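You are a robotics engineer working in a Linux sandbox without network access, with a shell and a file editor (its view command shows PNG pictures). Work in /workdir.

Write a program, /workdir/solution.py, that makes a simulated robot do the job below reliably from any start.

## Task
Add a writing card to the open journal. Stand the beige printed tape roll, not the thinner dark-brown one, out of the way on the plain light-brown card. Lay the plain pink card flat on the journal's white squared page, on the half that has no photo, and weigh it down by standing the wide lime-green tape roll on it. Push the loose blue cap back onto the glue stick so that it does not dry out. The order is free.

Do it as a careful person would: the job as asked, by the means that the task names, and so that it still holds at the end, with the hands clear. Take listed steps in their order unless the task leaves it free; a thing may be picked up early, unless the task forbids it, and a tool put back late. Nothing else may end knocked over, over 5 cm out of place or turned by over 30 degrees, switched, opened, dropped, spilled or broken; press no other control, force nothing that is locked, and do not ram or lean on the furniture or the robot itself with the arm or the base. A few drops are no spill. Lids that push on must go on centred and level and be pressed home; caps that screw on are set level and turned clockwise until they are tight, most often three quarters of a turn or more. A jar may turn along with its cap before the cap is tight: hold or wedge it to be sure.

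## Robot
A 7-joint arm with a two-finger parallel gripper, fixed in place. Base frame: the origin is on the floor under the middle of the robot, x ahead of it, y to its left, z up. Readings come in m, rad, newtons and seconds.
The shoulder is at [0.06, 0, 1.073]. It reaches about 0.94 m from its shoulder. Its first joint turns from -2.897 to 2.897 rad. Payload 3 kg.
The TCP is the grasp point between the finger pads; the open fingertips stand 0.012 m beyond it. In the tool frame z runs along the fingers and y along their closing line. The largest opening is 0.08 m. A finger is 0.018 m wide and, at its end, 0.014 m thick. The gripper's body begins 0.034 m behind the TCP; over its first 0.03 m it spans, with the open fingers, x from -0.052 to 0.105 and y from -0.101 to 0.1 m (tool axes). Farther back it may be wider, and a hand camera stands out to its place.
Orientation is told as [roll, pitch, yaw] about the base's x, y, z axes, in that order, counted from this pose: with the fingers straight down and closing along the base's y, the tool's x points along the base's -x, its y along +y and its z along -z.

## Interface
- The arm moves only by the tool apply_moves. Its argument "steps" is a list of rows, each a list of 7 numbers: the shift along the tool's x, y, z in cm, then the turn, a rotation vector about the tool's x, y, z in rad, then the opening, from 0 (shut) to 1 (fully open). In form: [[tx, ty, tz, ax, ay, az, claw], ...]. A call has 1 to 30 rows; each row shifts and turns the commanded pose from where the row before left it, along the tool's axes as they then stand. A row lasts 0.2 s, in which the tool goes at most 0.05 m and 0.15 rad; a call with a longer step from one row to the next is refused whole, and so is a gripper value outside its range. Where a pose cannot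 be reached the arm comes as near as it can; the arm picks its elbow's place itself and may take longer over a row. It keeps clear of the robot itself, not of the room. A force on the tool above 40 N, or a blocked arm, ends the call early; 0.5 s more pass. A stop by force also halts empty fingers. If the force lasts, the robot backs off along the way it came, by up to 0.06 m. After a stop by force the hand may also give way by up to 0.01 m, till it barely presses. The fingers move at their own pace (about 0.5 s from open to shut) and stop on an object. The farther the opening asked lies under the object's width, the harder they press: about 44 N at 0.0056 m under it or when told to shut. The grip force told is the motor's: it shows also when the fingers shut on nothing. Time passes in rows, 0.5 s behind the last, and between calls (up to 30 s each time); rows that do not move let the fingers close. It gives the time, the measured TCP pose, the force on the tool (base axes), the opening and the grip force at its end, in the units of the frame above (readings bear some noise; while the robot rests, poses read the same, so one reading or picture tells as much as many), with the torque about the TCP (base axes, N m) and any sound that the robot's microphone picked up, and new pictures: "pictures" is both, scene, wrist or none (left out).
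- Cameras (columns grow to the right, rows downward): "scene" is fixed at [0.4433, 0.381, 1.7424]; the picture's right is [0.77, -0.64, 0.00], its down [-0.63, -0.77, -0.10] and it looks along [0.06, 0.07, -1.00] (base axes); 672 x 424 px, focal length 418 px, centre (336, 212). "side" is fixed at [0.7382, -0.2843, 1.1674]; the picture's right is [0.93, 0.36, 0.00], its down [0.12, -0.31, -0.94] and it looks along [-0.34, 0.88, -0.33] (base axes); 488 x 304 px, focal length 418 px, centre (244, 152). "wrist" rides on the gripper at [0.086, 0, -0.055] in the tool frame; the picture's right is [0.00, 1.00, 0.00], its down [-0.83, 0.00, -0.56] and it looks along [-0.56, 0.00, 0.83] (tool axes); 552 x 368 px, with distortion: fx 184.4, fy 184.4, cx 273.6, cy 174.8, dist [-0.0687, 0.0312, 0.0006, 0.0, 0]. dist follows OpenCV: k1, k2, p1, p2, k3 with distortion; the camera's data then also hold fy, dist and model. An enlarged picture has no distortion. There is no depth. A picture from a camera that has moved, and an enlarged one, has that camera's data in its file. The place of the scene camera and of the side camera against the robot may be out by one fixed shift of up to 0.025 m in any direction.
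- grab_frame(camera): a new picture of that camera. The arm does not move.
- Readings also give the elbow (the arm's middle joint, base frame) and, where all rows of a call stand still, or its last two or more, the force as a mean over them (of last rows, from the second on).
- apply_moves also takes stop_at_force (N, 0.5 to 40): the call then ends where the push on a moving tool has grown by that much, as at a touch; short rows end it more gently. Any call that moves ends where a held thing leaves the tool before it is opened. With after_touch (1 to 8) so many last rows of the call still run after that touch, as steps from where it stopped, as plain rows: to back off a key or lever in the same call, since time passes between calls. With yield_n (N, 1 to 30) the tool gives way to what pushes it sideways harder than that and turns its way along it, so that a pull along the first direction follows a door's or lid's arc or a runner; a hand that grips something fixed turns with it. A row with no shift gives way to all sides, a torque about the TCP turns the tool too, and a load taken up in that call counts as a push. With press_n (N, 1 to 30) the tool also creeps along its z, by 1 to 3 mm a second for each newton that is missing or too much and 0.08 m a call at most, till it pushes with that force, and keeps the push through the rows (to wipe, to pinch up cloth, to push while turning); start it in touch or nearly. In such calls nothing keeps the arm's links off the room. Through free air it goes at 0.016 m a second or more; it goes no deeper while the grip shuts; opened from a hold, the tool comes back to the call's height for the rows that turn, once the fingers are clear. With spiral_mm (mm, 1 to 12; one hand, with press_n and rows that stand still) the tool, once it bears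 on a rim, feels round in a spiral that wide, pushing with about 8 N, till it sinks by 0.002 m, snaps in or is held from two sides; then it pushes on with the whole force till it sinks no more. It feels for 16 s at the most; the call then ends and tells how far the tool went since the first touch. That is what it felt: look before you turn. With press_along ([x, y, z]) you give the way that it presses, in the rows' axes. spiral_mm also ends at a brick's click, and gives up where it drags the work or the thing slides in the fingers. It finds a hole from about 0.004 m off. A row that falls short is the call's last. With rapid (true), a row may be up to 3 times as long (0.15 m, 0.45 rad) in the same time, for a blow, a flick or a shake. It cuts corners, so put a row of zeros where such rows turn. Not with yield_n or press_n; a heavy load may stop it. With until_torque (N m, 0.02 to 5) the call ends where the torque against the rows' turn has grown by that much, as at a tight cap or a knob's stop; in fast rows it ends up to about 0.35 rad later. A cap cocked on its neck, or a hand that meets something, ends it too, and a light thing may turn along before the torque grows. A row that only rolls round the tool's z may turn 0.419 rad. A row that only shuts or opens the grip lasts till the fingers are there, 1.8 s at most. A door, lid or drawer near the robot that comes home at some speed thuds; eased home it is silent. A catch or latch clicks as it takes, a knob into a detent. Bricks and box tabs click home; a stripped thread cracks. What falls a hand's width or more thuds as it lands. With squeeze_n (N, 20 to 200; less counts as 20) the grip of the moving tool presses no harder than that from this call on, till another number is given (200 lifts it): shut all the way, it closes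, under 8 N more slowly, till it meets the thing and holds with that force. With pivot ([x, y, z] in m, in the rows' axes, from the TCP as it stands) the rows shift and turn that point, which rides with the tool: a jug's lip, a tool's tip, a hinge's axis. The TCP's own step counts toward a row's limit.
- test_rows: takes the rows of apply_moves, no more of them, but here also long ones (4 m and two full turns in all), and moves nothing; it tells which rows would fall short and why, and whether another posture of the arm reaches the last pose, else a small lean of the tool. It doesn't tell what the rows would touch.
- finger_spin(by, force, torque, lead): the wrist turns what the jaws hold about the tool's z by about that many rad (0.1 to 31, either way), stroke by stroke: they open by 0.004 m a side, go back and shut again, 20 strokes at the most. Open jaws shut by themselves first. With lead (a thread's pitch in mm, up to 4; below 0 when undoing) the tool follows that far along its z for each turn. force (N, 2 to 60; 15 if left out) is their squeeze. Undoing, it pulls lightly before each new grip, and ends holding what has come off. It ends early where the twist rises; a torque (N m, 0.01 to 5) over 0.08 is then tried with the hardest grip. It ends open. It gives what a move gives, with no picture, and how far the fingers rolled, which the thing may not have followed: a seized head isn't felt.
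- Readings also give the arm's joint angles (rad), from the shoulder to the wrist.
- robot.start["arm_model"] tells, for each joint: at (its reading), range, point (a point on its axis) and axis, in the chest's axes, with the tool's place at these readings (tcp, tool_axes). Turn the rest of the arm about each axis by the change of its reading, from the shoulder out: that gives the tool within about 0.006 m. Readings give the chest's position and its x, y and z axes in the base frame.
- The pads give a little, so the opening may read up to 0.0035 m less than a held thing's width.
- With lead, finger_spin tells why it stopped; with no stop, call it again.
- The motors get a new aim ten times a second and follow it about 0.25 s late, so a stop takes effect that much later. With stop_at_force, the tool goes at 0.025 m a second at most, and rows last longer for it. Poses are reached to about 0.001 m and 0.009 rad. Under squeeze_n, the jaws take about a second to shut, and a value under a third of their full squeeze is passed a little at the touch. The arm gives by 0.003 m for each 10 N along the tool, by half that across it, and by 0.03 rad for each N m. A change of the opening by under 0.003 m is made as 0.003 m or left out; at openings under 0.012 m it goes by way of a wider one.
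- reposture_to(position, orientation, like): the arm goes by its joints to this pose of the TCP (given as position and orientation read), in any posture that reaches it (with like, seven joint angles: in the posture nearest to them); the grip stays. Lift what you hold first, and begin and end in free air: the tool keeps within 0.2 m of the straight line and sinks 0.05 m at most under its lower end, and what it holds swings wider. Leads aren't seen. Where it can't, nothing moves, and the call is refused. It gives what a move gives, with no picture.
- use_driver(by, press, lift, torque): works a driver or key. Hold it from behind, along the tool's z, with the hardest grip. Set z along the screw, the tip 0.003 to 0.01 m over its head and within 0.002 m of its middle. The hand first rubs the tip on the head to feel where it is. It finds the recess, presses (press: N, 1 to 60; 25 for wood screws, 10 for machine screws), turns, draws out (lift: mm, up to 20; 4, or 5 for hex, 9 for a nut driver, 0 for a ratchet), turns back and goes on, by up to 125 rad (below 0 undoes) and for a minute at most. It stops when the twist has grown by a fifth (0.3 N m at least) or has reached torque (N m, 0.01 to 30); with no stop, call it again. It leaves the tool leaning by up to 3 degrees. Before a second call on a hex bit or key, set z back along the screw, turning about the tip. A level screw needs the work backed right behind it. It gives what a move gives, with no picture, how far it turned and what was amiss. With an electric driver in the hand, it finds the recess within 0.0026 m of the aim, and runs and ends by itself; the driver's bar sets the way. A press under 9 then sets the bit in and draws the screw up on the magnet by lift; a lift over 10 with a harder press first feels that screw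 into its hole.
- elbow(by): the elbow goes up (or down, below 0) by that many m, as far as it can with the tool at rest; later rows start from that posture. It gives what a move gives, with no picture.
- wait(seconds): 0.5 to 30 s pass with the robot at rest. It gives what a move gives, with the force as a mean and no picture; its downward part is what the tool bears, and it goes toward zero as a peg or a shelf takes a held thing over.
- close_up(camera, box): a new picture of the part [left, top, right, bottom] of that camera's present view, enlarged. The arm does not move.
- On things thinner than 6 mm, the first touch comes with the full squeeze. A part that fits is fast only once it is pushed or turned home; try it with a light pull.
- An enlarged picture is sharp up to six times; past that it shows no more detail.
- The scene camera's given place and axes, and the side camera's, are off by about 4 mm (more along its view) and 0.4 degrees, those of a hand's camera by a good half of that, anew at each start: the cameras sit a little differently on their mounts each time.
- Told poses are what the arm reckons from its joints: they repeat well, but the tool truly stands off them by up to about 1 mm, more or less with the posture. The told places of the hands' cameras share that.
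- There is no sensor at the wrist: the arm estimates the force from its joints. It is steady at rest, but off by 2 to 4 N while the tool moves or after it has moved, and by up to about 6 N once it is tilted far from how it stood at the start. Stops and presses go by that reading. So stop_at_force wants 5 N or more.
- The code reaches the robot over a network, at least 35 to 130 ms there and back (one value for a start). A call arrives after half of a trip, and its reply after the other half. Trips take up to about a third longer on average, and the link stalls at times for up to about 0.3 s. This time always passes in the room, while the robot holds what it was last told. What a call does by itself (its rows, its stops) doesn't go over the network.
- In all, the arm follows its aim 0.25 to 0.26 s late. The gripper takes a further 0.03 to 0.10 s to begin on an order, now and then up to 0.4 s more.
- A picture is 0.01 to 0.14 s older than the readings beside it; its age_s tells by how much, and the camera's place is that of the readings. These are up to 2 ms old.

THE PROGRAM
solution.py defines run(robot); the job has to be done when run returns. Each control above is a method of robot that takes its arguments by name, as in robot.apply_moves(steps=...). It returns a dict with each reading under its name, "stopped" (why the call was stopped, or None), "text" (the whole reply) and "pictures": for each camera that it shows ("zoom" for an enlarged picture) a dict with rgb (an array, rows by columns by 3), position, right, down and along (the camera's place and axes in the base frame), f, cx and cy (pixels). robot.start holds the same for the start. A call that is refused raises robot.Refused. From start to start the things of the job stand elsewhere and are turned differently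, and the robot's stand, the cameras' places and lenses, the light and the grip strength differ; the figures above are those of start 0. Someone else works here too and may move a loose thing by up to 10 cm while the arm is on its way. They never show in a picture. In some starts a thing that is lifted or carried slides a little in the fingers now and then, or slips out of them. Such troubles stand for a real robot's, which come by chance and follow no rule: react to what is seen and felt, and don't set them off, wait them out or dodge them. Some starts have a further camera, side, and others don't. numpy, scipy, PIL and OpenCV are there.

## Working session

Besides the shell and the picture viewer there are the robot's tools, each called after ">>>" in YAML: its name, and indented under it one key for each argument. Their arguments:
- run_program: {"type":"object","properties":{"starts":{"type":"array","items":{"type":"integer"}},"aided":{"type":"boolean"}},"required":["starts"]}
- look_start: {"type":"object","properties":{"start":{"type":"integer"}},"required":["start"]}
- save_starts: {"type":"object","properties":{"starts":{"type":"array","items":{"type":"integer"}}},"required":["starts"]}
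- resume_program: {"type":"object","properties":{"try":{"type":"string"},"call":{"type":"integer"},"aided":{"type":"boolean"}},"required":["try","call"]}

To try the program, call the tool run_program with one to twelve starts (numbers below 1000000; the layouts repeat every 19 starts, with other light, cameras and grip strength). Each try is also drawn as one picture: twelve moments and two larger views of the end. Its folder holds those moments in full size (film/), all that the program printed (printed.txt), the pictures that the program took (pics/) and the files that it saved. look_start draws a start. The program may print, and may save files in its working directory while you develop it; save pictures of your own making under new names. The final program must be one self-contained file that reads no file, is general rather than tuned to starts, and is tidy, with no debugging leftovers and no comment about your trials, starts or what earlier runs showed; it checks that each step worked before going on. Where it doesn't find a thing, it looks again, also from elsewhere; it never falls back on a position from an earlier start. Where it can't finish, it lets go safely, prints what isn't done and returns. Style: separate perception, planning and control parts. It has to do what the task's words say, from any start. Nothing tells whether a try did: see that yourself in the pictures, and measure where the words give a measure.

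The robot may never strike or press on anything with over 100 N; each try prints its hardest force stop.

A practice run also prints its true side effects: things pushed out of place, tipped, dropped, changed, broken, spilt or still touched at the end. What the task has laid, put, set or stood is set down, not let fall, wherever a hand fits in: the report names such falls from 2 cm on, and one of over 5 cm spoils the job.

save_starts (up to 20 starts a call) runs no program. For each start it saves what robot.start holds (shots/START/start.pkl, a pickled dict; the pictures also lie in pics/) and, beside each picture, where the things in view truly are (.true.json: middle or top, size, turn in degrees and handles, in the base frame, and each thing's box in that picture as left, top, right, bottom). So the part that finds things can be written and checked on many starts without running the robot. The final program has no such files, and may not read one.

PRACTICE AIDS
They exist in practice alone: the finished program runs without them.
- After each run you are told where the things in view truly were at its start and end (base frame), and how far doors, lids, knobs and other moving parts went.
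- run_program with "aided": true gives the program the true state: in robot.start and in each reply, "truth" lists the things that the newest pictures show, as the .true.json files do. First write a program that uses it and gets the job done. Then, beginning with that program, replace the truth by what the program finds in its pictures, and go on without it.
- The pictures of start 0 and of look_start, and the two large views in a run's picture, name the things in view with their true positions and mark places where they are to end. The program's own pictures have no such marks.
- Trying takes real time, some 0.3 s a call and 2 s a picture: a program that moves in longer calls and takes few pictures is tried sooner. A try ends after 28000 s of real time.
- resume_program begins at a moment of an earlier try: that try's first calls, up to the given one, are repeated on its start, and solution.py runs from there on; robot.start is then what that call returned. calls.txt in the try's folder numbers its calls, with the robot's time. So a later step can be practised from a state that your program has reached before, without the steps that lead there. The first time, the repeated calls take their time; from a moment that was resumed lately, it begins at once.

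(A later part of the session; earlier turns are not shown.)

```bash
cd /workdir && cat src/10_percept.py
```

```text
# ---------------------------------------------------------------- perception

Sighting = namedtuple("Sighting", "position yaw score")     # position: the middle of the thing's foot
Shape = namedtuple("Shape", "parts seed symmetry")          # symmetry None: round, it faces the camera
Edge = namedtuple("Edge", "point inward")                   # the desk's near edge


class View:
    """A picture with its camera model, and its colours as they differ from the desk's."""

    def __init__(self, picture, shift=(0.0, 0.0, 0.0), blockers=()):
        self.rgb = np.asarray(picture["rgb"])
        self.height, self.width = self.rgb.shape[:2]
        self.origin = np.asarray(picture["position"], float) + shift
        self.axes = np.array([picture["right"], picture["down"], picture["along"]], float)
        self.focal = np.array([picture["f"], picture.get("fy", picture["f"])], float)
        self.centre = np.array([picture["cx"], picture["cy"]], float) - 0.5
        self.dist = np.zeros(5) if picture.get("dist") is None else np.asarray(picture["dist"], float)
        self.clear = np.ones((self.height, self.width), np.float32)
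        for points in blockers:
            ahead = points[(points - self.origin) @ self.axes[2] > 0.01]
            if len(ahead) > 2:
                pixels = np.clip(self.project(ahead), -3000, 3000).astype(np.int32)
                cv2.fillConvexPoly(self.clear, cv2.convexHull(pixels), 0.0)
        self.light, self.red, self.yellow = self._against_desk()
        self._colours = {}

    def _against_desk(self):
        """Log brightness, red-green and yellow-blue, each less the value of the bare desk nearby."""
        r, g, b = np.moveaxis(np.log(cv2.GaussianBlur(self.rgb.astype(np.float32), (0, 0), 0.6) + 6), -1, 0)
        tones = np.dstack([(r + g + b) / 3, r - g, (r + g) / 2 - b])
        small = cv2.resize(tones, None, fx=0.25, fy=0.25, interpolation=cv2.INTER_AREA)
        light, red, yellow = np.moveaxis(small, -1, 0)
        rough = cv2.morphologyEx(light, cv2.MORPH_GRADIENT, np.ones((3, 3), np.uint8))
        usable = (rough < 0.12) & (light < 5.5) & (cv2.resize(self.clear, light.shape[::-1]) > 0.99)
        greyness = np.exp(-((red - 0.05) / 0.2) ** 2 - ((yellow - 0.12) / 0.3) ** 2)
        votes, reds, yellows = np.histogram2d(red.ravel(), yellow.ravel(), 60, [(-0.5, 0.7)] * 2,
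                                              weights=(usable * greyness * np.exp(light)).ravel())
        i, j = np.unravel_index(cv2.GaussianBlur(votes, (0, 0), 1.0).argmax(), votes.shape)
        desk = np.zeros_like(small) + np.float32([0, reds[i] + 0.01, yellows[j] + 0.01])
        for _ in range(3):
            alike = usable & (np.abs(red - desk[..., 1]) < 0.05) & (np.abs(yellow - desk[..., 2]) < 0.08)
            weight = (alike & (light > desk[..., 0] - 0.25)).astype(np.float32)[..., None] + 1e-12
            sums = np.dstack([small * weight, weight])
            sums = cv2.GaussianBlur(sums, (0, 0), 5) + 0.02 * cv2.GaussianBlur(sums, (0, 0), 16) \
                + 1e-4 * sums.mean((0, 1))
            desk = sums[..., :3] / sums[..., 3:]
        return np.moveaxis(tones - cv2.resize(desk, (self.width, self.height)), -1, 0).copy()

    def colour(self, name):
        if name not in self._colours:
            if name.startswith("not "):
                self._colours[name] = 1 - self.colour(name[4:])
            else:
                self._colours[name] = COLOURS[name](self.light, self.red, self.yellow).astype(np.float32)
        return self._colours[name]

    def project(self, points):
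        """Pixels of points in the base frame; those behind the lens land far outside the picture."""
        local = (np.asarray(points, float) - self.origin) @ self.axes.T
        x, y = np.moveaxis(np.clip(local[..., :2] / np.maximum(local[..., 2:], 1e-3), -9, 9), -1, 0)
        if self.dist.any():
            k1, k2, p1, p2, k3 = self.dist
            r2 = x * x + y * y
            gain = 1 + r2 * (k1 + r2 * (k2 + r2 * k3))
            x, y = (x * gain + 2 * p1 * x * y + p2 * (r2 + 2 * x * x),
                    y * gain + p1 * (r2 + 2 * y * y) + 2 * p2 * x * y)
        return np.where(local[..., 2:] > 1e-3, np.stack([x, y], -1) * self.focal + self.centre, -1e4)

    @staticmethod
    def read(image, pixels):
        """The image's values at a 2-D array of pixels; 0 outside it."""
        pixels = pixels.astype(np.float32)
        return cv2.remap(image, pixels[..., 0], pixels[..., 1], cv2.INTER_LINEAR)

    def sees(self, points):
        """Whether each of these points is in the picture and not behind the robot."""
        return self.read(self.clear, self.project(np.atleast_2d(points))[None])[0] > 0.99


COLOURS = {
    "pink": lambda v, r, y: ramp(r, .06, .12) * ramp(r, .55, .4) * ramp(r - y, -.12, -.02) * ramp(v, -1.1, -.7),
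    "tan": lambda v, r, y: ramp(y, .2, .34) * ramp(r, .07, .14) * ramp(y - r, .03, .12) * ramp(v, -1.5, -1.1),
    "beige": lambda v, r, y: ramp(y, .14, .28) * ramp(r, -.02, .04) * ramp(v, -1.8, -1.3),
    "lime": lambda v, r, y: ramp(y, .3, .55) * ramp(r, .08, 0),
    "blue": lambda v, r, y: ramp(y, -.18, -.38) * ramp(r, -.1, -.3),
    "dark": lambda v, r, y: ramp(v, -.45, -.85),
    "hole": lambda v, r, y: ramp(v, -.35, -.75) * ramp(y, .42, .25),
    "bluish": lambda v, r, y: ramp(y + r, -.06, -.4) * ramp(v, -.15, -.4),
    "grey": lambda v, r, y: (.6 + .4 * ramp(v, -.1, -.5)) * ramp(np.hypot(r, y), .5, .25),
    "desk": lambda v, r, y: ramp(np.hypot(r, .7 * y), .17, .09) * ramp(v, -1.15, -.7),
    "paper": lambda v, r, y: ramp(np.hypot(r, .7 * (y + .08)), .17, .1) * ramp(v, -.6, -.3),
    "bright": lambda v, r, y: ramp(np.hypot(r, y), .15, .3) * ramp(v, -1.2, -.8),
}


def around(colour, cylinder, power, margins=(0.003, 0.007)):
    """Parts just outside the outline of a standing cylinder seen from +x: before, behind, left and right."""
    radii, heights = cylinder.radius + np.array(margins), np.linspace(0, cylinder.height, 4)
    return [(colour, points, power) for points in (
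        arcs(radii, [0], -60, 60, 5), arcs(radii, [cylinder.height], 120, 240, 5),
        arcs(radii, heights, 90, 90, 1), arcs(radii, heights, -90, -90, 1))]


def flank(cylinder, heights):
    return arcs([cylinder.radius], heights, -55, 55, 5)


def card_shape(colour):
    points, normals = rim(CARD_LENGTH, CARD_WIDTH)
    inside = np.vstack([points - margin * normals for margin in (0.002, 0.006, 0.018)])
    outside = np.vstack([points + margin * normals for margin in (0.002, 0.007)])
    return Shape([(colour, inside, 1.5), ("not " + colour, outside, 1.5)], (colour, [0, 0.028, 0]), math.pi)


def roll_shape(roll, top_colour, flank_colour):
    top = arcs([BORE_RADIUS + 0.003, roll.radius - 0.002], [roll.height], count=11, last=147)
    bore = arcs([0.005, BORE_RADIUS - 0.003], [roll.height], count=8, last=135)
    return Shape([(top_colour, top, 2), ("hole", bore, 1.2),
                  (flank_colour, flank(roll, np.array([0.2, 0.5, 0.8]) * roll.height), 0.7),
                  *around("not " + top_colour, roll, 0.08, (0.002, 0.004))],
                 (top_colour, [0, roll.radius - 0.005, roll.height]), None)


def cap_shape(cap):
    top = arcs([0.005, cap.radius - 0.002], [cap.height], count=8, last=135)
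    return Shape([("blue", np.vstack([top, flank(cap, [0.003, 0.01, 0.018, 0.025])]), 1.2),
                  *around("not blue", cap, 0.4, (0.002, 0.005)), *around("desk", cap, 0.25, (0.005, 0.012))],
                 ("blue", [cap.radius - 0.003, 0, cap.height - 0.006]), None)


def stick_shape(stick):
    """Two blue bands with a grey or black label between them, under a pale tip."""
    foot, band = np.array([0.003, 0.009]), np.array([0.061, 0.063])
    beside = arcs([stick.radius + 0.004, stick.radius + 0.009], np.r_[foot, band], -90, 90, 2)
    tip = arcs([0.002, 0.006], [stick.height], count=4, last=90)
    return Shape([("bluish", flank(stick, foot), 0.8), ("bluish", flank(stick, band), 0.8),
                  ("grey", flank(stick, np.linspace(0.018, 0.053, 5)), 1), ("desk", tip, 0.7),
                  ("not blue", beside, 2), *around("desk", stick, 0.08, (0.004, 0.012))],
                 ("bluish", [stick.radius, 0, 0.006]), None)


def page_shape():
    """The journal about the middle of its free half page; x points to the photo, y away from the spine."""
    middle = np.array([*PHOTO_OFFSET, PAGE_HEIGHT])
    photo = middle + grid(np.linspace(-0.045, 0.045, 7), np.linspace(-0.032, 0.032, 5))
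    margins = [middle + grid(np.linspace(-0.045, 0.045, 7), [side * (PHOTO_WIDTH / 2 + 0.004)]) for side in (-1, 1)]
    free = grid(np.linspace(-0.04, 0.046, 7), np.linspace(-0.042, 0.042, 5), [PAGE_HEIGHT])
    facing = grid(np.linspace(-0.038, 0.14, 7), [-0.06, -0.095, -0.13], [PAGE_HEIGHT])
    beyond = grid([-0.08], np.linspace(-0.13, 0.04, 7))
    return Shape([("dark", photo, 1), *[("paper", margin, 0.4) for margin in margins], ("paper", free, 0.7),
                  ("bright", facing, 0.5), ("desk", beyond, 0.5)], ("dark", middle), 2 * math.pi)


SHAPES = {"pink card": card_shape("pink"), "brown card": card_shape("tan"), "page": page_shape(),
          "beige roll": roll_shape(CYLINDERS["beige roll"], "tan", "beige"),
          "lime roll": roll_shape(CYLINDERS["lime roll"], "lime", "lime"),
          "cap": cap_shape(CYLINDERS["cap"]), "glue stick": stick_shape(CYLINDERS["glue stick"])}


def shape_yaws(view, shape, positions, yaws):
    if shape.symmetry:
        return yaws
    return np.arctan2(view.origin[1] - positions[:, 1], view.origin[0] - positions[:, 0])


def shape_scores(view, shape, positions, yaws):
    """How well the shape fits at each of many places, from 0 to 1; hidden points count as doubtful."""
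    yaws = shape_yaws(view, shape, positions, yaws)
    scores = np.ones(len(positions))
    for first in range(0, len(positions), 5000):
        batch = slice(first, first + 5000)
        for colour, points, power in shape.parts:
            pixels = view.project(placed(points, positions[batch], yaws[batch]))
            clear = view.read(view.clear, pixels)
            support = view.read(view.colour(colour), pixels) * clear + 0.3 * (1 - clear)
            scores[batch] *= (0.02 + 0.98 * support.mean(1)) ** power
    return scores


def find_shape(view, shape, centre, radius, allowed=None, count=1):
    """The best places for a shape within a radius of a centre and at its height, best first."""
    step = 0.008 if shape.symmetry else 0.004
    span = np.arange(-radius, radius + step / 2, step)
    spots = grid(span, span)
    spots = spots[np.hypot(spots[:, 0], spots[:, 1]) <= radius] + centre
    if allowed is not None:
        spots = spots[allowed(spots)]
    seed_colour, seed_point = shape.seed
    seed_image = cv2.dilate(view.colour(seed_colour) * view.clear, np.ones((3, 3), np.uint8))
    trials = []
    for yaw in np.arange(0, shape.symmetry or 0.1, math.pi / 18):
        yaws = shape_yaws(view, shape, spots, np.full(len(spots), yaw))
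        u, v = np.rint(view.project(placed(np.array([seed_point], float), spots, yaws)[:, 0])).astype(int).T
        hit = (u >= 0) & (v >= 0) & (u < view.width) & (v < view.height)
        hit[hit] = seed_image[v[hit], u[hit]] > 0.4
        trials.append(np.column_stack([spots[hit], yaws[hit]]))
    trials = np.vstack(trials)
    sketch = shape._replace(parts=[(colour, points[::3], power) for colour, points, power in shape.parts])
    scores = shape_scores(view, sketch, trials[:, :3], trials[:, 3])
    found = []
    while len(found) < count + 3 and len(scores) and scores.max() > 0:
        best = trials[scores.argmax()]
        scores[np.hypot(*(trials[:, :2] - best[:2]).T) < 0.025] = 0
        found.append(climb(view, shape, best, step))
    found.sort(key=lambda sighting: -sighting.score)
    return [s for i, s in enumerate(found) if all(gap(s.position, t.position) > 0.02 for t in found[:i])][:count]


def climb(view, shape, place, step):
    """Improve a place (x, y, z, yaw) on ever finer grids."""
    offsets = np.linspace(-1, 1, 5)
    moves = grid(offsets, offsets, offsets * 20 if shape.symmetry else [0.0])
    moves = np.insert(moves, 2, 0.0, axis=1)
    for size in (step, step / 2, step / 4):
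        trials = place + moves * size
        scores = shape_scores(view, shape, trials[:, :3], trials[:, 3])
        place = np.average(trials, 0, np.exp((scores / scores.max() - 1) / 0.01))
    return Sighting(place[:3], place[3], scores.max())


Piece = namedtuple("Piece", "image points normals tangents")    # of an outline; the image is brighter inside


def find_edges(view, piece, reach):
    """Near each point of a piece: the edge's pixel, its normal in the picture and how sure it is."""
    offsets = np.linspace(-1, 1, 41)
    pixels = view.project(piece.points[:, None] + reach * offsets[:, None] * piece.normals[:, None])
    drops = -np.gradient(cv2.GaussianBlur(view.read(piece.image, pixels), (7, 1), 1.2), axis=1)
    peak = (drops * (1 - 0.5 * offsets ** 2)).argmax(1)
    strength = drops[np.arange(len(peak)), peak]
    crest = np.maximum(drops - 0.5 * strength[:, None], 0) * (np.abs(np.arange(41) - peak[:, None]) < 9)
    edge = piece.points + reach * ((crest @ offsets) / (crest.sum(1) + 1e-9))[:, None] * piece.normals
    along = view.project(edge + 1e-3 * piece.tangents) - view.project(edge)
    across = along[:, ::-1] * [1, -1] / (np.linalg.norm(along, axis=1, keepdims=True) + 1e-9)
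    seen = view.read(view.clear, pixels).min(1) > 0.99
    typical = max(np.percentile(strength[seen], 70), 0.005) if seen.any() else 1.0
    return view.project(edge), across, seen * ramp(strength / typical, 0.15, 0.6)


def fit_outline(view, outline, guess, reaches, pull=1.0):
    """Adjust a model's numbers till its outline(numbers), a list of pieces, lies on the picture's edges.

    pull holds each number to its guess (pixels per unit). Returns the numbers and the
    share of the outline that lies on an edge."""
    numbers = guess = np.array(guess, float)
    for reach in reaches:
        found = [find_edges(view, piece, reach) for piece in outline(numbers)]
        targets, across, weights = (np.concatenate(column) for column in zip(*found))

        def misses(trial):
            pixels = view.project(np.vstack([piece.points for piece in outline(trial)]))
            return ((pixels - targets) * across).sum(1)

        numbers = least_squares(lambda trial: np.r_[misses(trial) * weights, (trial - guess) * pull], numbers,
                                loss="soft_l1", f_scale=0.4, x_scale=1e-3).x
    return numbers, float(np.mean((np.abs(misses(numbers)) < 1.5) * weights))


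def level_piece(image, points, normals, position, yaw):
    normals = placed(normals, np.zeros(3), yaw)
    return Piece(image, placed(points, position, yaw), normals, np.cross(UP, normals))


def fit_card(view, sighting, image, free_height=False):
    """A card's place from its edges; with free_height its distance follows from its size."""
    points, normals = rim(CARD_LENGTH, CARD_WIDTH, 12)
    numbers, share = fit_outline(view, lambda n: [level_piece(image, points, normals, n[:3], n[3])],
                                 [*sighting.position, sighting.yaw], (0.007, 0.004, 0.003),
                                 np.array([1, 1, 1 if free_height else 1e5, 1]))
    return Sighting(numbers[:3], numbers[3], sighting.score), share


def fit_page(view, sighting):
    """The free half page's place from the spine, the page's lower edge and the photo's rim."""
    photo, photo_normals = rim(PHOTO_LENGTH, PHOTO_WIDTH, 8)
    spine = grid(np.linspace(-0.035, 0.14, 24), [PAGE_SPINE], [PAGE_HEIGHT])
    lower = grid([PAGE_FOOT], np.linspace(-0.035, 0.04, 14), [PAGE_HEIGHT])
    border = np.vstack([spine, lower])
    border_normals = np.vstack([0 * spine + [0, -1, 0], 0 * lower + [-1, 0, 0]])
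    z, dark = sighting.position[2], -view.light

    def outline(n):
        middle = placed(np.array([[*(PHOTO_OFFSET + n[3:5]), PAGE_HEIGHT]]), [n[0], n[1], z], n[2])[0]
        return [level_piece(view.light, border, border_normals, [n[0], n[1], z], n[2]),
                level_piece(dark, photo, photo_normals, middle, n[2] + n[5])]

    numbers, share = fit_outline(view, outline, [*sighting.position[:2], sighting.yaw, 0, 0, 0],
                                 (0.008, 0.005, 0.003), np.array([1, 1, 1, 1000, 1000, 20]))
    return Sighting(at_height(numbers, z), numbers[2], sighting.score), share


def blue_pieces(view, image, foot, radius, low, high, rims):
    """The sides of a blue stretch of a standing cylinder, and its near rims (height, 1 if blue is below)."""
    towards = view.origin - foot
    yaw = bearing(towards)
    graze = math.degrees(math.acos(min(radius / math.hypot(*towards[:2]), 0.99)))
    sides = placed(arcs([radius], np.linspace(low, high, 10), -graze, graze, 2), foot, yaw)
    pieces = [Piece(image, sides, (sides - foot) * [1, 1, 0] / radius, 0 * sides + UP)]
    for height, way in rims:
        points = placed(arcs([radius], [height], -60, 60, 13), foot, yaw)
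        pieces.append(Piece(image, points, 0 * points + way * UP, np.cross(UP, points - foot) / radius))
    return pieces


def hand_blockers(pose, opening, held=None):
    """Convex parts of the hand, and of a held cylinder, that hide things from a camera."""
    parts = [grid([-0.03, 0.022], np.linspace(-0.105, 0.105, 9), [-0.034, -0.04])]
    for side in (-1, 1):
        tip = grid([-0.011, 0.011], side * (opening / 2 + np.array([-0.001, 0.016])), [0.0145, -0.008])
        root = grid([-0.013, 0.013], side * (opening / 2 + np.array([0.004, 0.032])), [-0.034])
        parts.append(np.vstack([tip, root]))
    if held is not None:
        parts.append(arcs([held.radius + 0.006], [-0.02, held.height]))
    return [pose.position + part @ pose.axes.T for part in parts]
```

```bash
cd /workdir && cat dev/base0.py dev/kin0.py dev/common.py dev/e3.py dev/e5.py dev/lib.py dev/m.py
```

```text
import math, json, pickle
import numpy as np, cv2
from scipy.spatial.transform import Rotation as Rot

R_DOWN = np.diag([-1.0, 1.0, -1.0])
def rotv(v): return Rot.from_rotvec(np.asarray(v, float)).as_matrix()
def rz(a): return rotv([0, 0, a])
def pose_of(r):
    return np.array(r['position'], float), Rot.from_euler('xyz', r['orientation']).as_matrix() @ R_DOWN
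def rpy_of(R): return Rot.from_matrix(R @ R_DOWN.T).as_euler('xyz').tolist()
def down(yaw): return rz(yaw) @ R_DOWN

class Arm:
    def __init__(s, robot):
        s.robot = robot; s.last = robot.start; s.claw = 1.0
        s.truth = {}
        s.note(robot.start)
    def note(s, r):
        if 'position' in r: s.last = r
        t = r.get('truth')
        if t:
            for th in (t['things'] if isinstance(t, dict) and 'things' in t else t):
                if isinstance(th, dict): s.truth[th['name']] = th
        return r
    @property
    def pose(s): return pose_of(s.last)
    def rows(s, p0, R0, p1, R1, step=0.04, turn=0.13, claw=None):
        claw = s.claw if claw is None else claw
        rv = Rot.from_matrix(R0.T @ R1).as_rotvec()
        n = max(1, int(math.ceil(max(np.linalg.norm(p1 - p0) / step, np.linalg.norm(rv) / turn))))
        out = []; R = R0
        for i in range(n):
            d = R.T @ (p1 - p0) / n * 100
            out.append([*map(float, d), *map(float, rv / n), claw]); R = R @ rotv(rv / n)
        return out
    def go(s, p, R=None, step=0.04, turn=0.13, claw=None, **kw):
        p0, R0 = s.pose
        if claw is not None: s.claw = claw
        rows = s.rows(p0, R0, np.asarray(p, float), R0 if R is None else R, step, turn)
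        for i in range(0, len(rows), 30):
            r = s.note(s.robot.apply_moves(steps=rows[i:i + 30], **kw))
            if r['stopped']: break
        return r
    def grip(s, claw, n=1, **kw):
        s.claw = claw
        return s.note(s.robot.apply_moves(steps=[[0, 0, 0, 0, 0, 0, claw]] * n, **kw))
    def show(s, tag=''):
        r = s.last
        print(tag, r['clock'], r['position'], r['orientation'], 'F', r['contact_force'], 'w', r['grip_width'], r['finger_force'])

def project(cam, P):
    d = np.atleast_2d(P) - cam['position']
    x = d @ cam['right'] / (d @ cam['along']); y = d @ cam['down'] / (d @ cam['along'])
    if cam.get('dist') is not None:
        k1, k2, p1, p2, k3 = cam['dist']; r2 = x * x + y * y
        g = 1 + k1 * r2 + k2 * r2 ** 2 + k3 * r2 ** 3
        x, y = x * g + 2 * p1 * x * y + p2 * (r2 + 2 * x * x), y * g + p1 * (r2 + 2 * y * y) + 2 * p2 * x * y
    return np.stack([cam['cx'] + cam['f'] * x, cam['cy'] + cam.get('fy', cam['f']) * y], -1)
def zoom_at(robot, name, cam, P, k=6):
    h, w = cam['rgb'].shape[:2]
    u, v = project(cam, np.array(P, float))[0]
    bw, bh = w / k, h / k
    l = min(max(u - bw / 2, 0), w - bw); t = min(max(v - bh / 2, 0), h - bh)
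    return robot.close_up(camera=name, box=[int(l), int(t), int(l + bw), int(t + bh)])
class Kin:
    def __init__(s, start):
        m = start['arm_model']
        s.at = np.array(m['at']); s.lim = np.array(m['range'])
        s.pt = np.array(m['point']) + start['chest position']
        s.ax = np.array(m['axis']); s.ax /= np.linalg.norm(s.ax, axis=1)[:, None]
        s.tcp = np.array(m['tcp']) + start['chest position']
        s.R = Rot.from_matrix(np.array(m['tool_axes']).T).as_matrix()
    def fk(s, q):
        R = np.eye(3); t = np.zeros(3); P = []; A = []
        Rs = Rot.from_rotvec(s.ax * (np.asarray(q) - s.at)[:, None]).as_matrix()
        for i in range(7):
            P.append(R @ s.pt[i] + t); A.append(R @ s.ax[i])
            t = t + R @ (s.pt[i] - Rs[i] @ s.pt[i]); R = R @ Rs[i]
        return R @ s.tcp + t, R @ s.R, np.array(P), np.array(A)
    def ik(s, p, R, q0, it=60):
        q = np.array(q0, float)
        for _ in range(it):
            p1, R1, P, A = s.fk(q)
            e = np.r_[p - p1, 0.3 * Rot.from_matrix(R @ R1.T).as_rotvec()]
            if np.linalg.norm(e) < 2e-4: return q
            J = np.r_[np.cross(A, p1 - P).T, 0.3 * A.T]
            dq = J.T @ np.linalg.solve(J @ J.T + 1e-4 * np.eye(6), e)
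            q = np.clip(q + dq * min(1, 0.4 / np.abs(dq).max()), s.lim[:, 0], s.lim[:, 1])
        return None
def T(a, n, pr=True):
    t = a.truth[n]
    if pr: print(n[:9], t.get('centre'), t.get('yaw'), t.get('tilt'), t.get('foot_top_z'))
    return np.array(t.get('centre', t.get('top')), float), math.radians(t['yaw'])
def lean(yaw, tilt): return rz(yaw) @ rotv([0, -tilt, 0]) @ R_DOWN
def flat(yaw, th):
    z = np.array([math.cos(yaw) * math.cos(th), math.sin(yaw) * math.cos(th), -math.sin(th)])
    y = np.array([math.cos(yaw) * math.sin(th), math.sin(yaw) * math.sin(th), math.cos(th)])
    return np.stack([np.cross(y, z), y, z], 1)
def az(p): return math.atan2(p[1], p[0] - 0.06)
def pick(a, n, z, tilt):
    c, _ = T(a, n); R = lean(az(c), tilt)
    a.go([*a.pose[0][:2], 0.92]); a.go([c[0], c[1], 0.92], R, claw=1)
    for h in (0.84, 0.83, 0.82):
        a.go([c[0], c[1], h], R, pictures='wrist'); c, _ = T(a, n, False)
    a.go([c[0], c[1], z], R, step=0.015); a.grip(0, 2, squeeze_n=20); a.show('grip')
    a.go([c[0], c[1], z + 0.10], step=0.02, pictures='wrist'); T(a, n)
def put(a, n, p, z, tilt):
    R = lean(az(p), tilt)
    a.go([p[0], p[1], z + 0.1], R); a.go([p[0], p[1], z + 0.008], R, step=0.02)
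    a.go([p[0], p[1], z - 0.004], R, step=0.002, stop_at_force=5); a.show('put')
    a.grip(1, 2); a.go([p[0], p[1], z + 0.1], R, step=0.02, pictures='wrist'); T(a, n)
PK = 'pink journalling card'
def T(a, n, pr=True):
    t = a.truth[n]
    if pr: print(n[:9], t.get('centre'), t.get('yaw'), t.get('tilt'), t.get('foot_top_z'))
    return np.array(t.get('centre', t.get('top')), float), math.radians(t['yaw'])
def lean(yaw, tilt): return rz(yaw) @ rotv([0, -tilt, 0]) @ R_DOWN
def flat(yaw, th):
    z = np.array([math.cos(yaw) * math.cos(th), math.sin(yaw) * math.cos(th), -math.sin(th)])
    y = np.array([math.cos(yaw) * math.sin(th), math.sin(yaw) * math.sin(th), math.cos(th)])
    return np.stack([np.cross(y, z), y, z], 1)
def az(p): return math.atan2(p[1], p[0] - 0.06)
def pick(a, n, z, tilt):
    c, _ = T(a, n); R = lean(az(c), tilt)
    a.go([*a.pose[0][:2], 0.92]); a.go([c[0], c[1], 0.92], R, claw=1)
    for h in (0.84, 0.83, 0.82):
        a.go([c[0], c[1], h], R, pictures='wrist'); c, _ = T(a, n, False)
    a.go([c[0], c[1], z], R, step=0.015); a.grip(0, 2, squeeze_n=20); a.show('grip')
    a.go([c[0], c[1], z + 0.10], step=0.02, pictures='wrist'); T(a, n)
def put(a, n, p, z, tilt):
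    R = lean(az(p), tilt)
    a.go([p[0], p[1], z + 0.1], R); a.go([p[0], p[1], z + 0.008], R, step=0.02)
    a.go([p[0], p[1], z - 0.004], R, step=0.002, stop_at_force=5); a.show('put')
    a.grip(1, 2); a.go([p[0], p[1], z + 0.1], R, step=0.02, pictures='wrist'); T(a, n)
PK = 'pink journalling card'
def run(robot):
    a = Arm(robot); k = Kin(robot.start)
    pick(a, 'vintage label tape roll', 0.754 + 0.019, 0.3)
    put(a, 'vintage label tape roll', T(a, 'kraft journalling card')[0], 0.769, 0.3)
    c, yaw = T(a, PK)
    for h in (0.86, 0.82, 0.80, 0.79, 0.78, 0.77):
        yaw = (yaw + math.pi / 2) % math.pi - math.pi / 2
        ax = np.array([-math.sin(yaw), math.cos(yaw), 0])
        p = c + 0.018 * ax
        a.go([p[0], p[1], h], down(yaw), claw=0.3, pictures='wrist'); c, yaw = T(a, PK, False)
    T(a, PK)
    r = a.go([p[0], p[1], 0.755], step=0.001, stop_at_force=5)
    z = a.pose[0][2]
    goal = np.array([0.43, 0.25 + 0.016 + 0.018, z])
    r = a.go(goal, down(0), step=0.01, turn=0.06, press_n=5, pictures='wrist'); a.show('slid'); T(a, PK)
    r = a.go(goal + [0, 0, 0.1], pictures='wrist'); c, yaw = T(a, PK)
    R = flat(math.pi / 2, 0)
    a.go([c[0], 0.2, 0.95], claw=0.5)
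    q = k.ik(np.array([c[0], 0.17, 0.90]), R, [0., 0.9, 0, 2.22, 1.6, 1.7, -1.47])
    r = a.note(robot.reposture_to(position=[c[0], 0.17, 0.90], orientation=rpy_of(R), like=q.tolist()))
    a.go([c[0], 0.17, 0.7505], R); a.go([c[0], 0.17, 0.7505], R)
    a.go([c[0], min(c[1] - 0.051 + 0.008, 0.232), 0.7505], R, step=0.015, pictures='both'); a.show('in'); T(a, PK)
    a.grip(0, 2, pictures='both'); T(a, PK)
    p = a.pose[0]
    a.go(p + [0, 0, 0.03], step=0.01); a.go(p + [0, 0, 0.15], pictures='both'); c, _ = T(a, PK)
    L = c[1] + 0.051 - a.pose[0][1]; print('L', L)
    pg, py = T(a, 'squared page lower half'); yaw = py + math.pi / 2
    u = np.array([math.cos(yaw), math.sin(yaw), 0]); w = np.array([0, 0, 1.])
    far = pg + 0.051 * u
    th = math.radians(43); R = flat(yaw, th); tcp = far - L * R[:, 2]
    a.go(tcp + 0.08 * w, R); a.go(tcp + 0.01 * w, R, step=0.02); a.go(tcp + 0.001 * w, R, step=0.005, pictures='both'); a.show('edge'); T(a, PK)
    op = 0.03
    a.grip(op / 0.08, 2, pictures='both'); T(a, PK)
    d = 0.102 - L + 0.012
    for th, gam, dd in ((52, 28, d), (60, 20, d), (65, 14, d * 0.7), (67, 9, d * 0.3), (67, 6, 0), (67, 6, -0.01)):
        R = flat(yaw, math.radians(th)); g = math.radians(gam)
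        near = far + 0.102 * (-u * math.cos(g) + w * math.sin(g))
        tcp = near + (dd - 0.012) * R[:, 2] + op / 2 * R[:, 1]
        if dd < 0: tcp = a.pose[0] - 0.015 * u
        a.go(tcp, R, step=0.005, turn=0.06, pictures='both'); T(a, PK)
    a.go(a.pose[0] + 0.1 * w, pictures='both'); T(a, PK)
    pick(a, 'wide lime tape roll', 0.75 + 0.022, 0.3)
    put(a, 'wide lime tape roll', T(a, PK)[0], 0.754 + 0.022, 0.3)
GS, GC = 'glue stick', 'glue cap'
def run(robot):
    a = Arm(robot); k = Kin(robot.start)
    g, _ = T(a, GS)
    # side look at the stick
    yaw = az(g); R = lean(yaw, 0.9)
    a.go([g[0] - 0.06 * math.cos(yaw), g[1] - 0.06 * math.sin(yaw), 0.95], down(yaw))
    r = a.go([g[0] - 0.06 * math.cos(yaw), g[1] - 0.06 * math.sin(yaw), 0.865], R, pictures='wrist'); g, _ = T(a, GS)
    zoom_at(robot, 'wrist', r['pictures']['wrist'], g, 2.5)
    a.go([g[0], g[1], 0.95], down(yaw)); a.go([0.66, 0.49, 0.95], pictures='wrist')
    pick(a, GC, 0.75 + 0.02, 0.15)
    c, _ = T(a, GC); print('in hand', c - a.pose[0]); 
    r = robot.grab_frame(camera='wrist'); zoom_at(robot, 'wrist', r['pictures']['wrist'], c, 3)
    R = lean(az(g), 0.15)
    for h in (0.90, 0.89, 0.88, 0.87):
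        a.go([g[0], g[1], h], R, pictures='wrist'); g, _ = T(a, GS, False)
    r = a.go([g[0], g[1], 0.856], R, step=0.01); r = a.go([g[0], g[1], 0.856], R, pictures='wrist'); T(a, GC); T(a, GS)
    zoom_at(robot, 'wrist', r['pictures']['wrist'], g + [0, 0, 0.04], 3)
    for i in range(8):
        r = a.go(a.pose[0] + [0, 0, -0.004], R, step=0.002, stop_at_force=6); a.show('dn')
        if r['stopped']: break
    r = a.note(robot.grab_frame(camera='wrist')); zoom_at(robot, 'wrist', r['pictures']['wrist'], g + [0, 0, 0.04], 3); T(a, GC)
    dn = (R.T @ [0, 0, -1.]).tolist()
    for f in (8, 12, 16, 20, 25, 30):
        r = a.grip(0, 6, press_n=f, press_along=dn, squeeze_n=40, pictures='wrist'); a.show('press%d' % f); T(a, GC); print([l for l in r['text'].split('\n') if 'sound' in l or 'click' in l])
    a.grip(1, 2); r = a.go(a.pose[0] + [0, 0, 0.03], pictures='wrist'); T(a, GC); T(a, GS)
    zoom_at(robot, 'wrist', r['pictures']['wrist'], g + [0, 0, 0.04], 3)
import math, json, pickle, sys, time, glob, os
import numpy as np, cv2
from PIL import Image
def loadpic(path):
    c=json.load(open(path+'.json')); c={k:(np.array(v) if isinstance(v,list) else v) for k,v in c.items()}
    c['rgb']=np.array(Image.open(path+'.png').convert('RGB')); return c
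def start(s): return pickle.load(open(f'/workdir/shots/{s}/start.pkl','rb'))
NAMES={'beige':'vintage label tape roll','kraft':'kraft journalling card','pink':'pink journalling card','page':'squared page lower half','lime':'wide lime tape roll','stick':'glue stick','cap':'glue cap'}
def truth(s):
    t={th['name']:th for th in json.load(open(f'/workdir/shots/{s}/pics/000_scene.true.json'))['things']}
    o={k:(np.array(t[n].get('centre',t[n].get('top'))),math.radians(t[n]['yaw'])) for k,n in NAMES.items() if n in t}
    p,y=o['page']; a=y-math.radians(2); R=np.array([[math.cos(a),-math.sin(a),0],[math.sin(a),math.cos(a),0],[0,0,1]])
    o['cap']=(p+R@np.array([0.189,-0.209,0.010]),0); o['small']=(p+R@np.array([0.252,-0.039,0.002]),0)
    o['edge']=(p+R@np.array([0,-0.449,-0.004]),a+math.pi/2)
    return o
#!/usr/bin/env python3
"""m.py out cols scale files... : montage"""
import sys, cv2, numpy as np, os
out, cols, sc = sys.argv[1], int(sys.argv[2]), float(sys.argv[3])
ims=[]
for f in sys.argv[4:]:
    im=cv2.imread(f); im=cv2.resize(im,None,fx=sc,fy=sc,interpolation=cv2.INTER_AREA if sc<1 else cv2.INTER_CUBIC)
    cv2.putText(im,os.path.basename(f)[:-4],(3,14),0,0.5,(0,255,255),1); ims.append(im)
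H=max(i.shape[0] for i in ims); W=max(i.shape[1] for i in ims)
ims=[cv2.copyMakeBorder(i,0,H-i.shape[0],0,W-i.shape[1],0) for i in ims]
while len(ims)%cols: ims.append(np.zeros_like(ims[0]))
cv2.imwrite('/workdir/view/'+out+'.png',np.vstack([np.hstack(ims[i:i+cols]) for i in range(0,len(ims),cols)]))
```

```bash
cd /workdir && python3 dev/m.py out 3 0.9 shots/{0,1,2,3,6,12}/pics/000_scene.png && python3 dev/m.py out2 3 1 shots/{0,1,2,3,6,12}/pics/000_side.png && python3 dev/m.py out3 3 1 shots/{0,1,2,3,6,12}/pics/000_wrist.png; cat dev/t5.py dev/t8.py dev/e6.py
```

```text
from lib import *
exec(open('../src/00_head.py').read()); exec(open('../src/10_percept.py').read())
K={'pink card':'pink','brown card':'kraft','page':'page','beige roll':'beige','lime roll':'lime','cap':'cap','glue stick':'stick'}
np.set_printoptions(precision=3,suppress=True,linewidth=170)
res={}
for s in range(int(sys.argv[1]),int(sys.argv[2])):
    d=start(s); t=truth(s); t0=time.time(); v=View(d['pictures']['scene'])
    p,a=t['edge']; n=heading(a); allowed=lambda P:((P-p)@n>-0.03)&(np.hypot(P[:,0]-.06,P[:,1])<0.95)
    for name,k in K.items():
        f=find_shape(v,SHAPES[name],np.array([0.06,0,0.75]),0.95,allowed,3)
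        good=[x for x in f if gap(x.position,t[k][0])<0.04]; bad=[x for x in f if gap(x.position,t[k][0])>=0.04]
        g=good[0].score if good else 0; b=bad[0].score if bad else 0
        res.setdefault(name,[]).append((g,b))
        if g<1.5*b or g<0.1: print(s,name[:5],round(g,2),round(b,2),end='; ')
print(time.time()-t0)
for k,v in res.items(): print(k,np.percentile(np.array(v)[:,0],[0,10,50]),np.percentile(np.array(v)[:,1],[50,90,100]))
from lib import *
exec(open('../src/00_head.py').read()); exec(open('../src/10_percept.py').read())
np.set_printoptions(precision=2,suppress=True,linewidth=170)
for s in (1,2,3,6):
    log={e['tag']:e for e in pickle.load(open(f'../runs/013_start{s}/log.pkl','rb'))}
    def get(tag,name,k):
        e=log[tag]; v=View(e['pic'],blockers=hand_blockers(Pose(*e['pose']),e['width'])); t=e['truth'][k]
        c=at_height(t.get('centre',t.get('top')),t.get('foot_top_z',[0.75])[0])
        return e,v,c,t,find_shape(v,SHAPES[name],c,0.06)[0]
    print('---',s)
    for tag,name,k in (('pink_zoom','pink card','pink'),('kraft_zoom','brown card','kraft')):
        e,v,c,t,x=get(tag,name,k); f,sh=fit_card(v,x,v.red if k=='pink' else v.yellow,True); f2,sh2=fit_card(v,x,v.colour(SHAPES[name].seed[0]),True)
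        print(k,e['pose'][1].T@(f.position-c)*1000,round(sh,2),e['pose'][1].T@(f2.position-c)*1000)
    for tag in ('page_zoom','page_free_zoom','page'):
        e,v,c,t,x=get(tag,'page','page'); f,sh=fit_page(v,x); print(tag,round(x.score,2),e['pose'][1].T@(f.position-c)*1000,round(math.degrees(wrap(f.yaw-math.pi/2-math.radians(t['yaw']))),1),round(sh,2))
    for tag in ('stick_zoom','stick_cap_zoom'):
        e,v,c,t,x=get(tag,'glue stick','stick'); r,g,b=np.moveaxis(v.rgb.astype(np.float32),-1,0); im=-(v.red+v.yellow)
        def ol(n): return blue_pieces(v,im,n[:3],n[3],0.002,0.01,[(n[5],-1),(n[6],1)])+blue_pieces(v,im,n[:3],n[4],0.0605,0.064,[(n[7],-1),(0.065,1)])
        n,sh=fit_outline(v,ol,[*x.position,0.013,0.0128,0,0.012,0.0595],(0.003,0.002,0.0015),np.array([1,1,1,1,1,1e5,1,1]))
        print(tag,round(x.score,2),e['pose'][1].T@(n[:3]-c)*1000,n[3:]*1000,round(sh,2))
KEYS={'beige':'vintage label tape roll','kraft':'kraft journalling card','pink':'pink journalling card','page':'squared page lower half','lime':'wide lime tape roll','stick':'glue stick','cap':'glue cap'}
def run(robot):
    a = Arm(robot); k = Kin(robot.start); log = []
    def keep(r, tag):
        a.note(r)
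        pic = r['pictures'].get('wrist') or r['pictures'].get('zoom')
        log.append(dict(tag=tag, pic=pic, pose=a.pose, width=a.last['grip_width'], truth={n: dict(a.truth[m]) for n, m in KEYS.items() if m in a.truth}))
        return pic
    def look(n, p, R, z, tag=''):
        r = a.go(p, R); r = a.go(p, R, pictures='wrist'); w = keep(r, n + tag)
        c = np.array(a.truth[KEYS[n]].get('centre', a.truth[KEYS[n]].get('top')))
        if n == 'stick': c = c + [0, 0, 0.015]
        keep(zoom_at(robot, 'wrist', w, c, z), n + tag + '_zoom')
    pg, py = T(a, KEYS['page'], False); an = py - math.radians(2)
    a.truth.setdefault(KEYS['cap'], dict(centre=(pg + rz(an) @ [0.189, -0.209, 0.01]).tolist(), yaw=0))
    def over(n, h, tilt):
        c, _ = T(a, KEYS[n], False); R = lean(az(c), tilt)
        return np.array([c[0], c[1], 0.75]) - h * R[:, 2], R
    def carry(n, z, tilt, to, h):
        for i in range(2):
            c, _ = T(a, KEYS[n], False); R = lean(az(c), tilt); a.go([c[0], c[1], 0.83], R, pictures='wrist')
        c, _ = T(a, KEYS[n], False)
        a.go([c[0], c[1], z], R, step=0.015); a.grip(0, 2, squeeze_n=30)
        for p in ([c[0], c[1], h], [to[0], to[1], h]):
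            r = a.go(p, lean(az(p), tilt), step=0.03, pictures='wrist'); keep(r, n + '_held')
            t = a.truth[KEYS[n]]; print(n, (np.array(t['centre']) - a.pose[0]).round(3), t['tilt'], a.last['grip_width'], r['stopped'])
            if r['stopped']: a.note(robot.wait(seconds=2)); keep(robot.grab_frame(camera='wrist'), n + '_lost'); print(r['text'], a.truth[KEYS[n]]); a.go([*a.pose[0][:2], 0.92], claw=1); return False
        return True
    a.go([*a.pose[0][:2], 1.0])
    for n, tilt, z in (('pink', 0, 2), ('kraft', 0, 2), ('page', .3, 1.6), ('beige', .3, 3)):
        look(n, *over(n, 0.13, tilt), z)
    kc = T(a, KEYS['kraft'], False)[0]
    if carry('beige', 0.773, 0.3, kc, 0.88):
        a.go([kc[0], kc[1], 0.775]); a.go([kc[0], kc[1], 0.765], step=.002, stop_at_force=5); a.grip(1, 2); a.go([kc[0], kc[1], 0.9])
        look('beige', *over('beige', 0.13, .3), 3, '_on')
    look('page', *over('page', 0.13, .3), 1.6, '_free')
    look('lime', *over('lime', 0.13, .3), 3)
    if carry('lime', 0.772, 0.3, pg, 0.88):
        a.go([pg[0], pg[1], 0.782]); a.go([pg[0], pg[1], 0.772], step=.002, stop_at_force=5); a.grip(1, 2); a.go([pg[0], pg[1], 0.9])
    look('stick', *over('stick', 0.15, .2), 3)
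    look('cap', *over('cap', 0.13, .2), 3)
    g = T(a, KEYS['stick'], False)[0]
    if carry('cap', 0.771, 0.2, g, 0.89):
        g = T(a, KEYS['stick'], False)[0]
        look('stick', [g[0], g[1], 0.868], lean(az(g), .2), 3, '_cap')
    pickle.dump(log, open('log.pkl', 'wb'))
```

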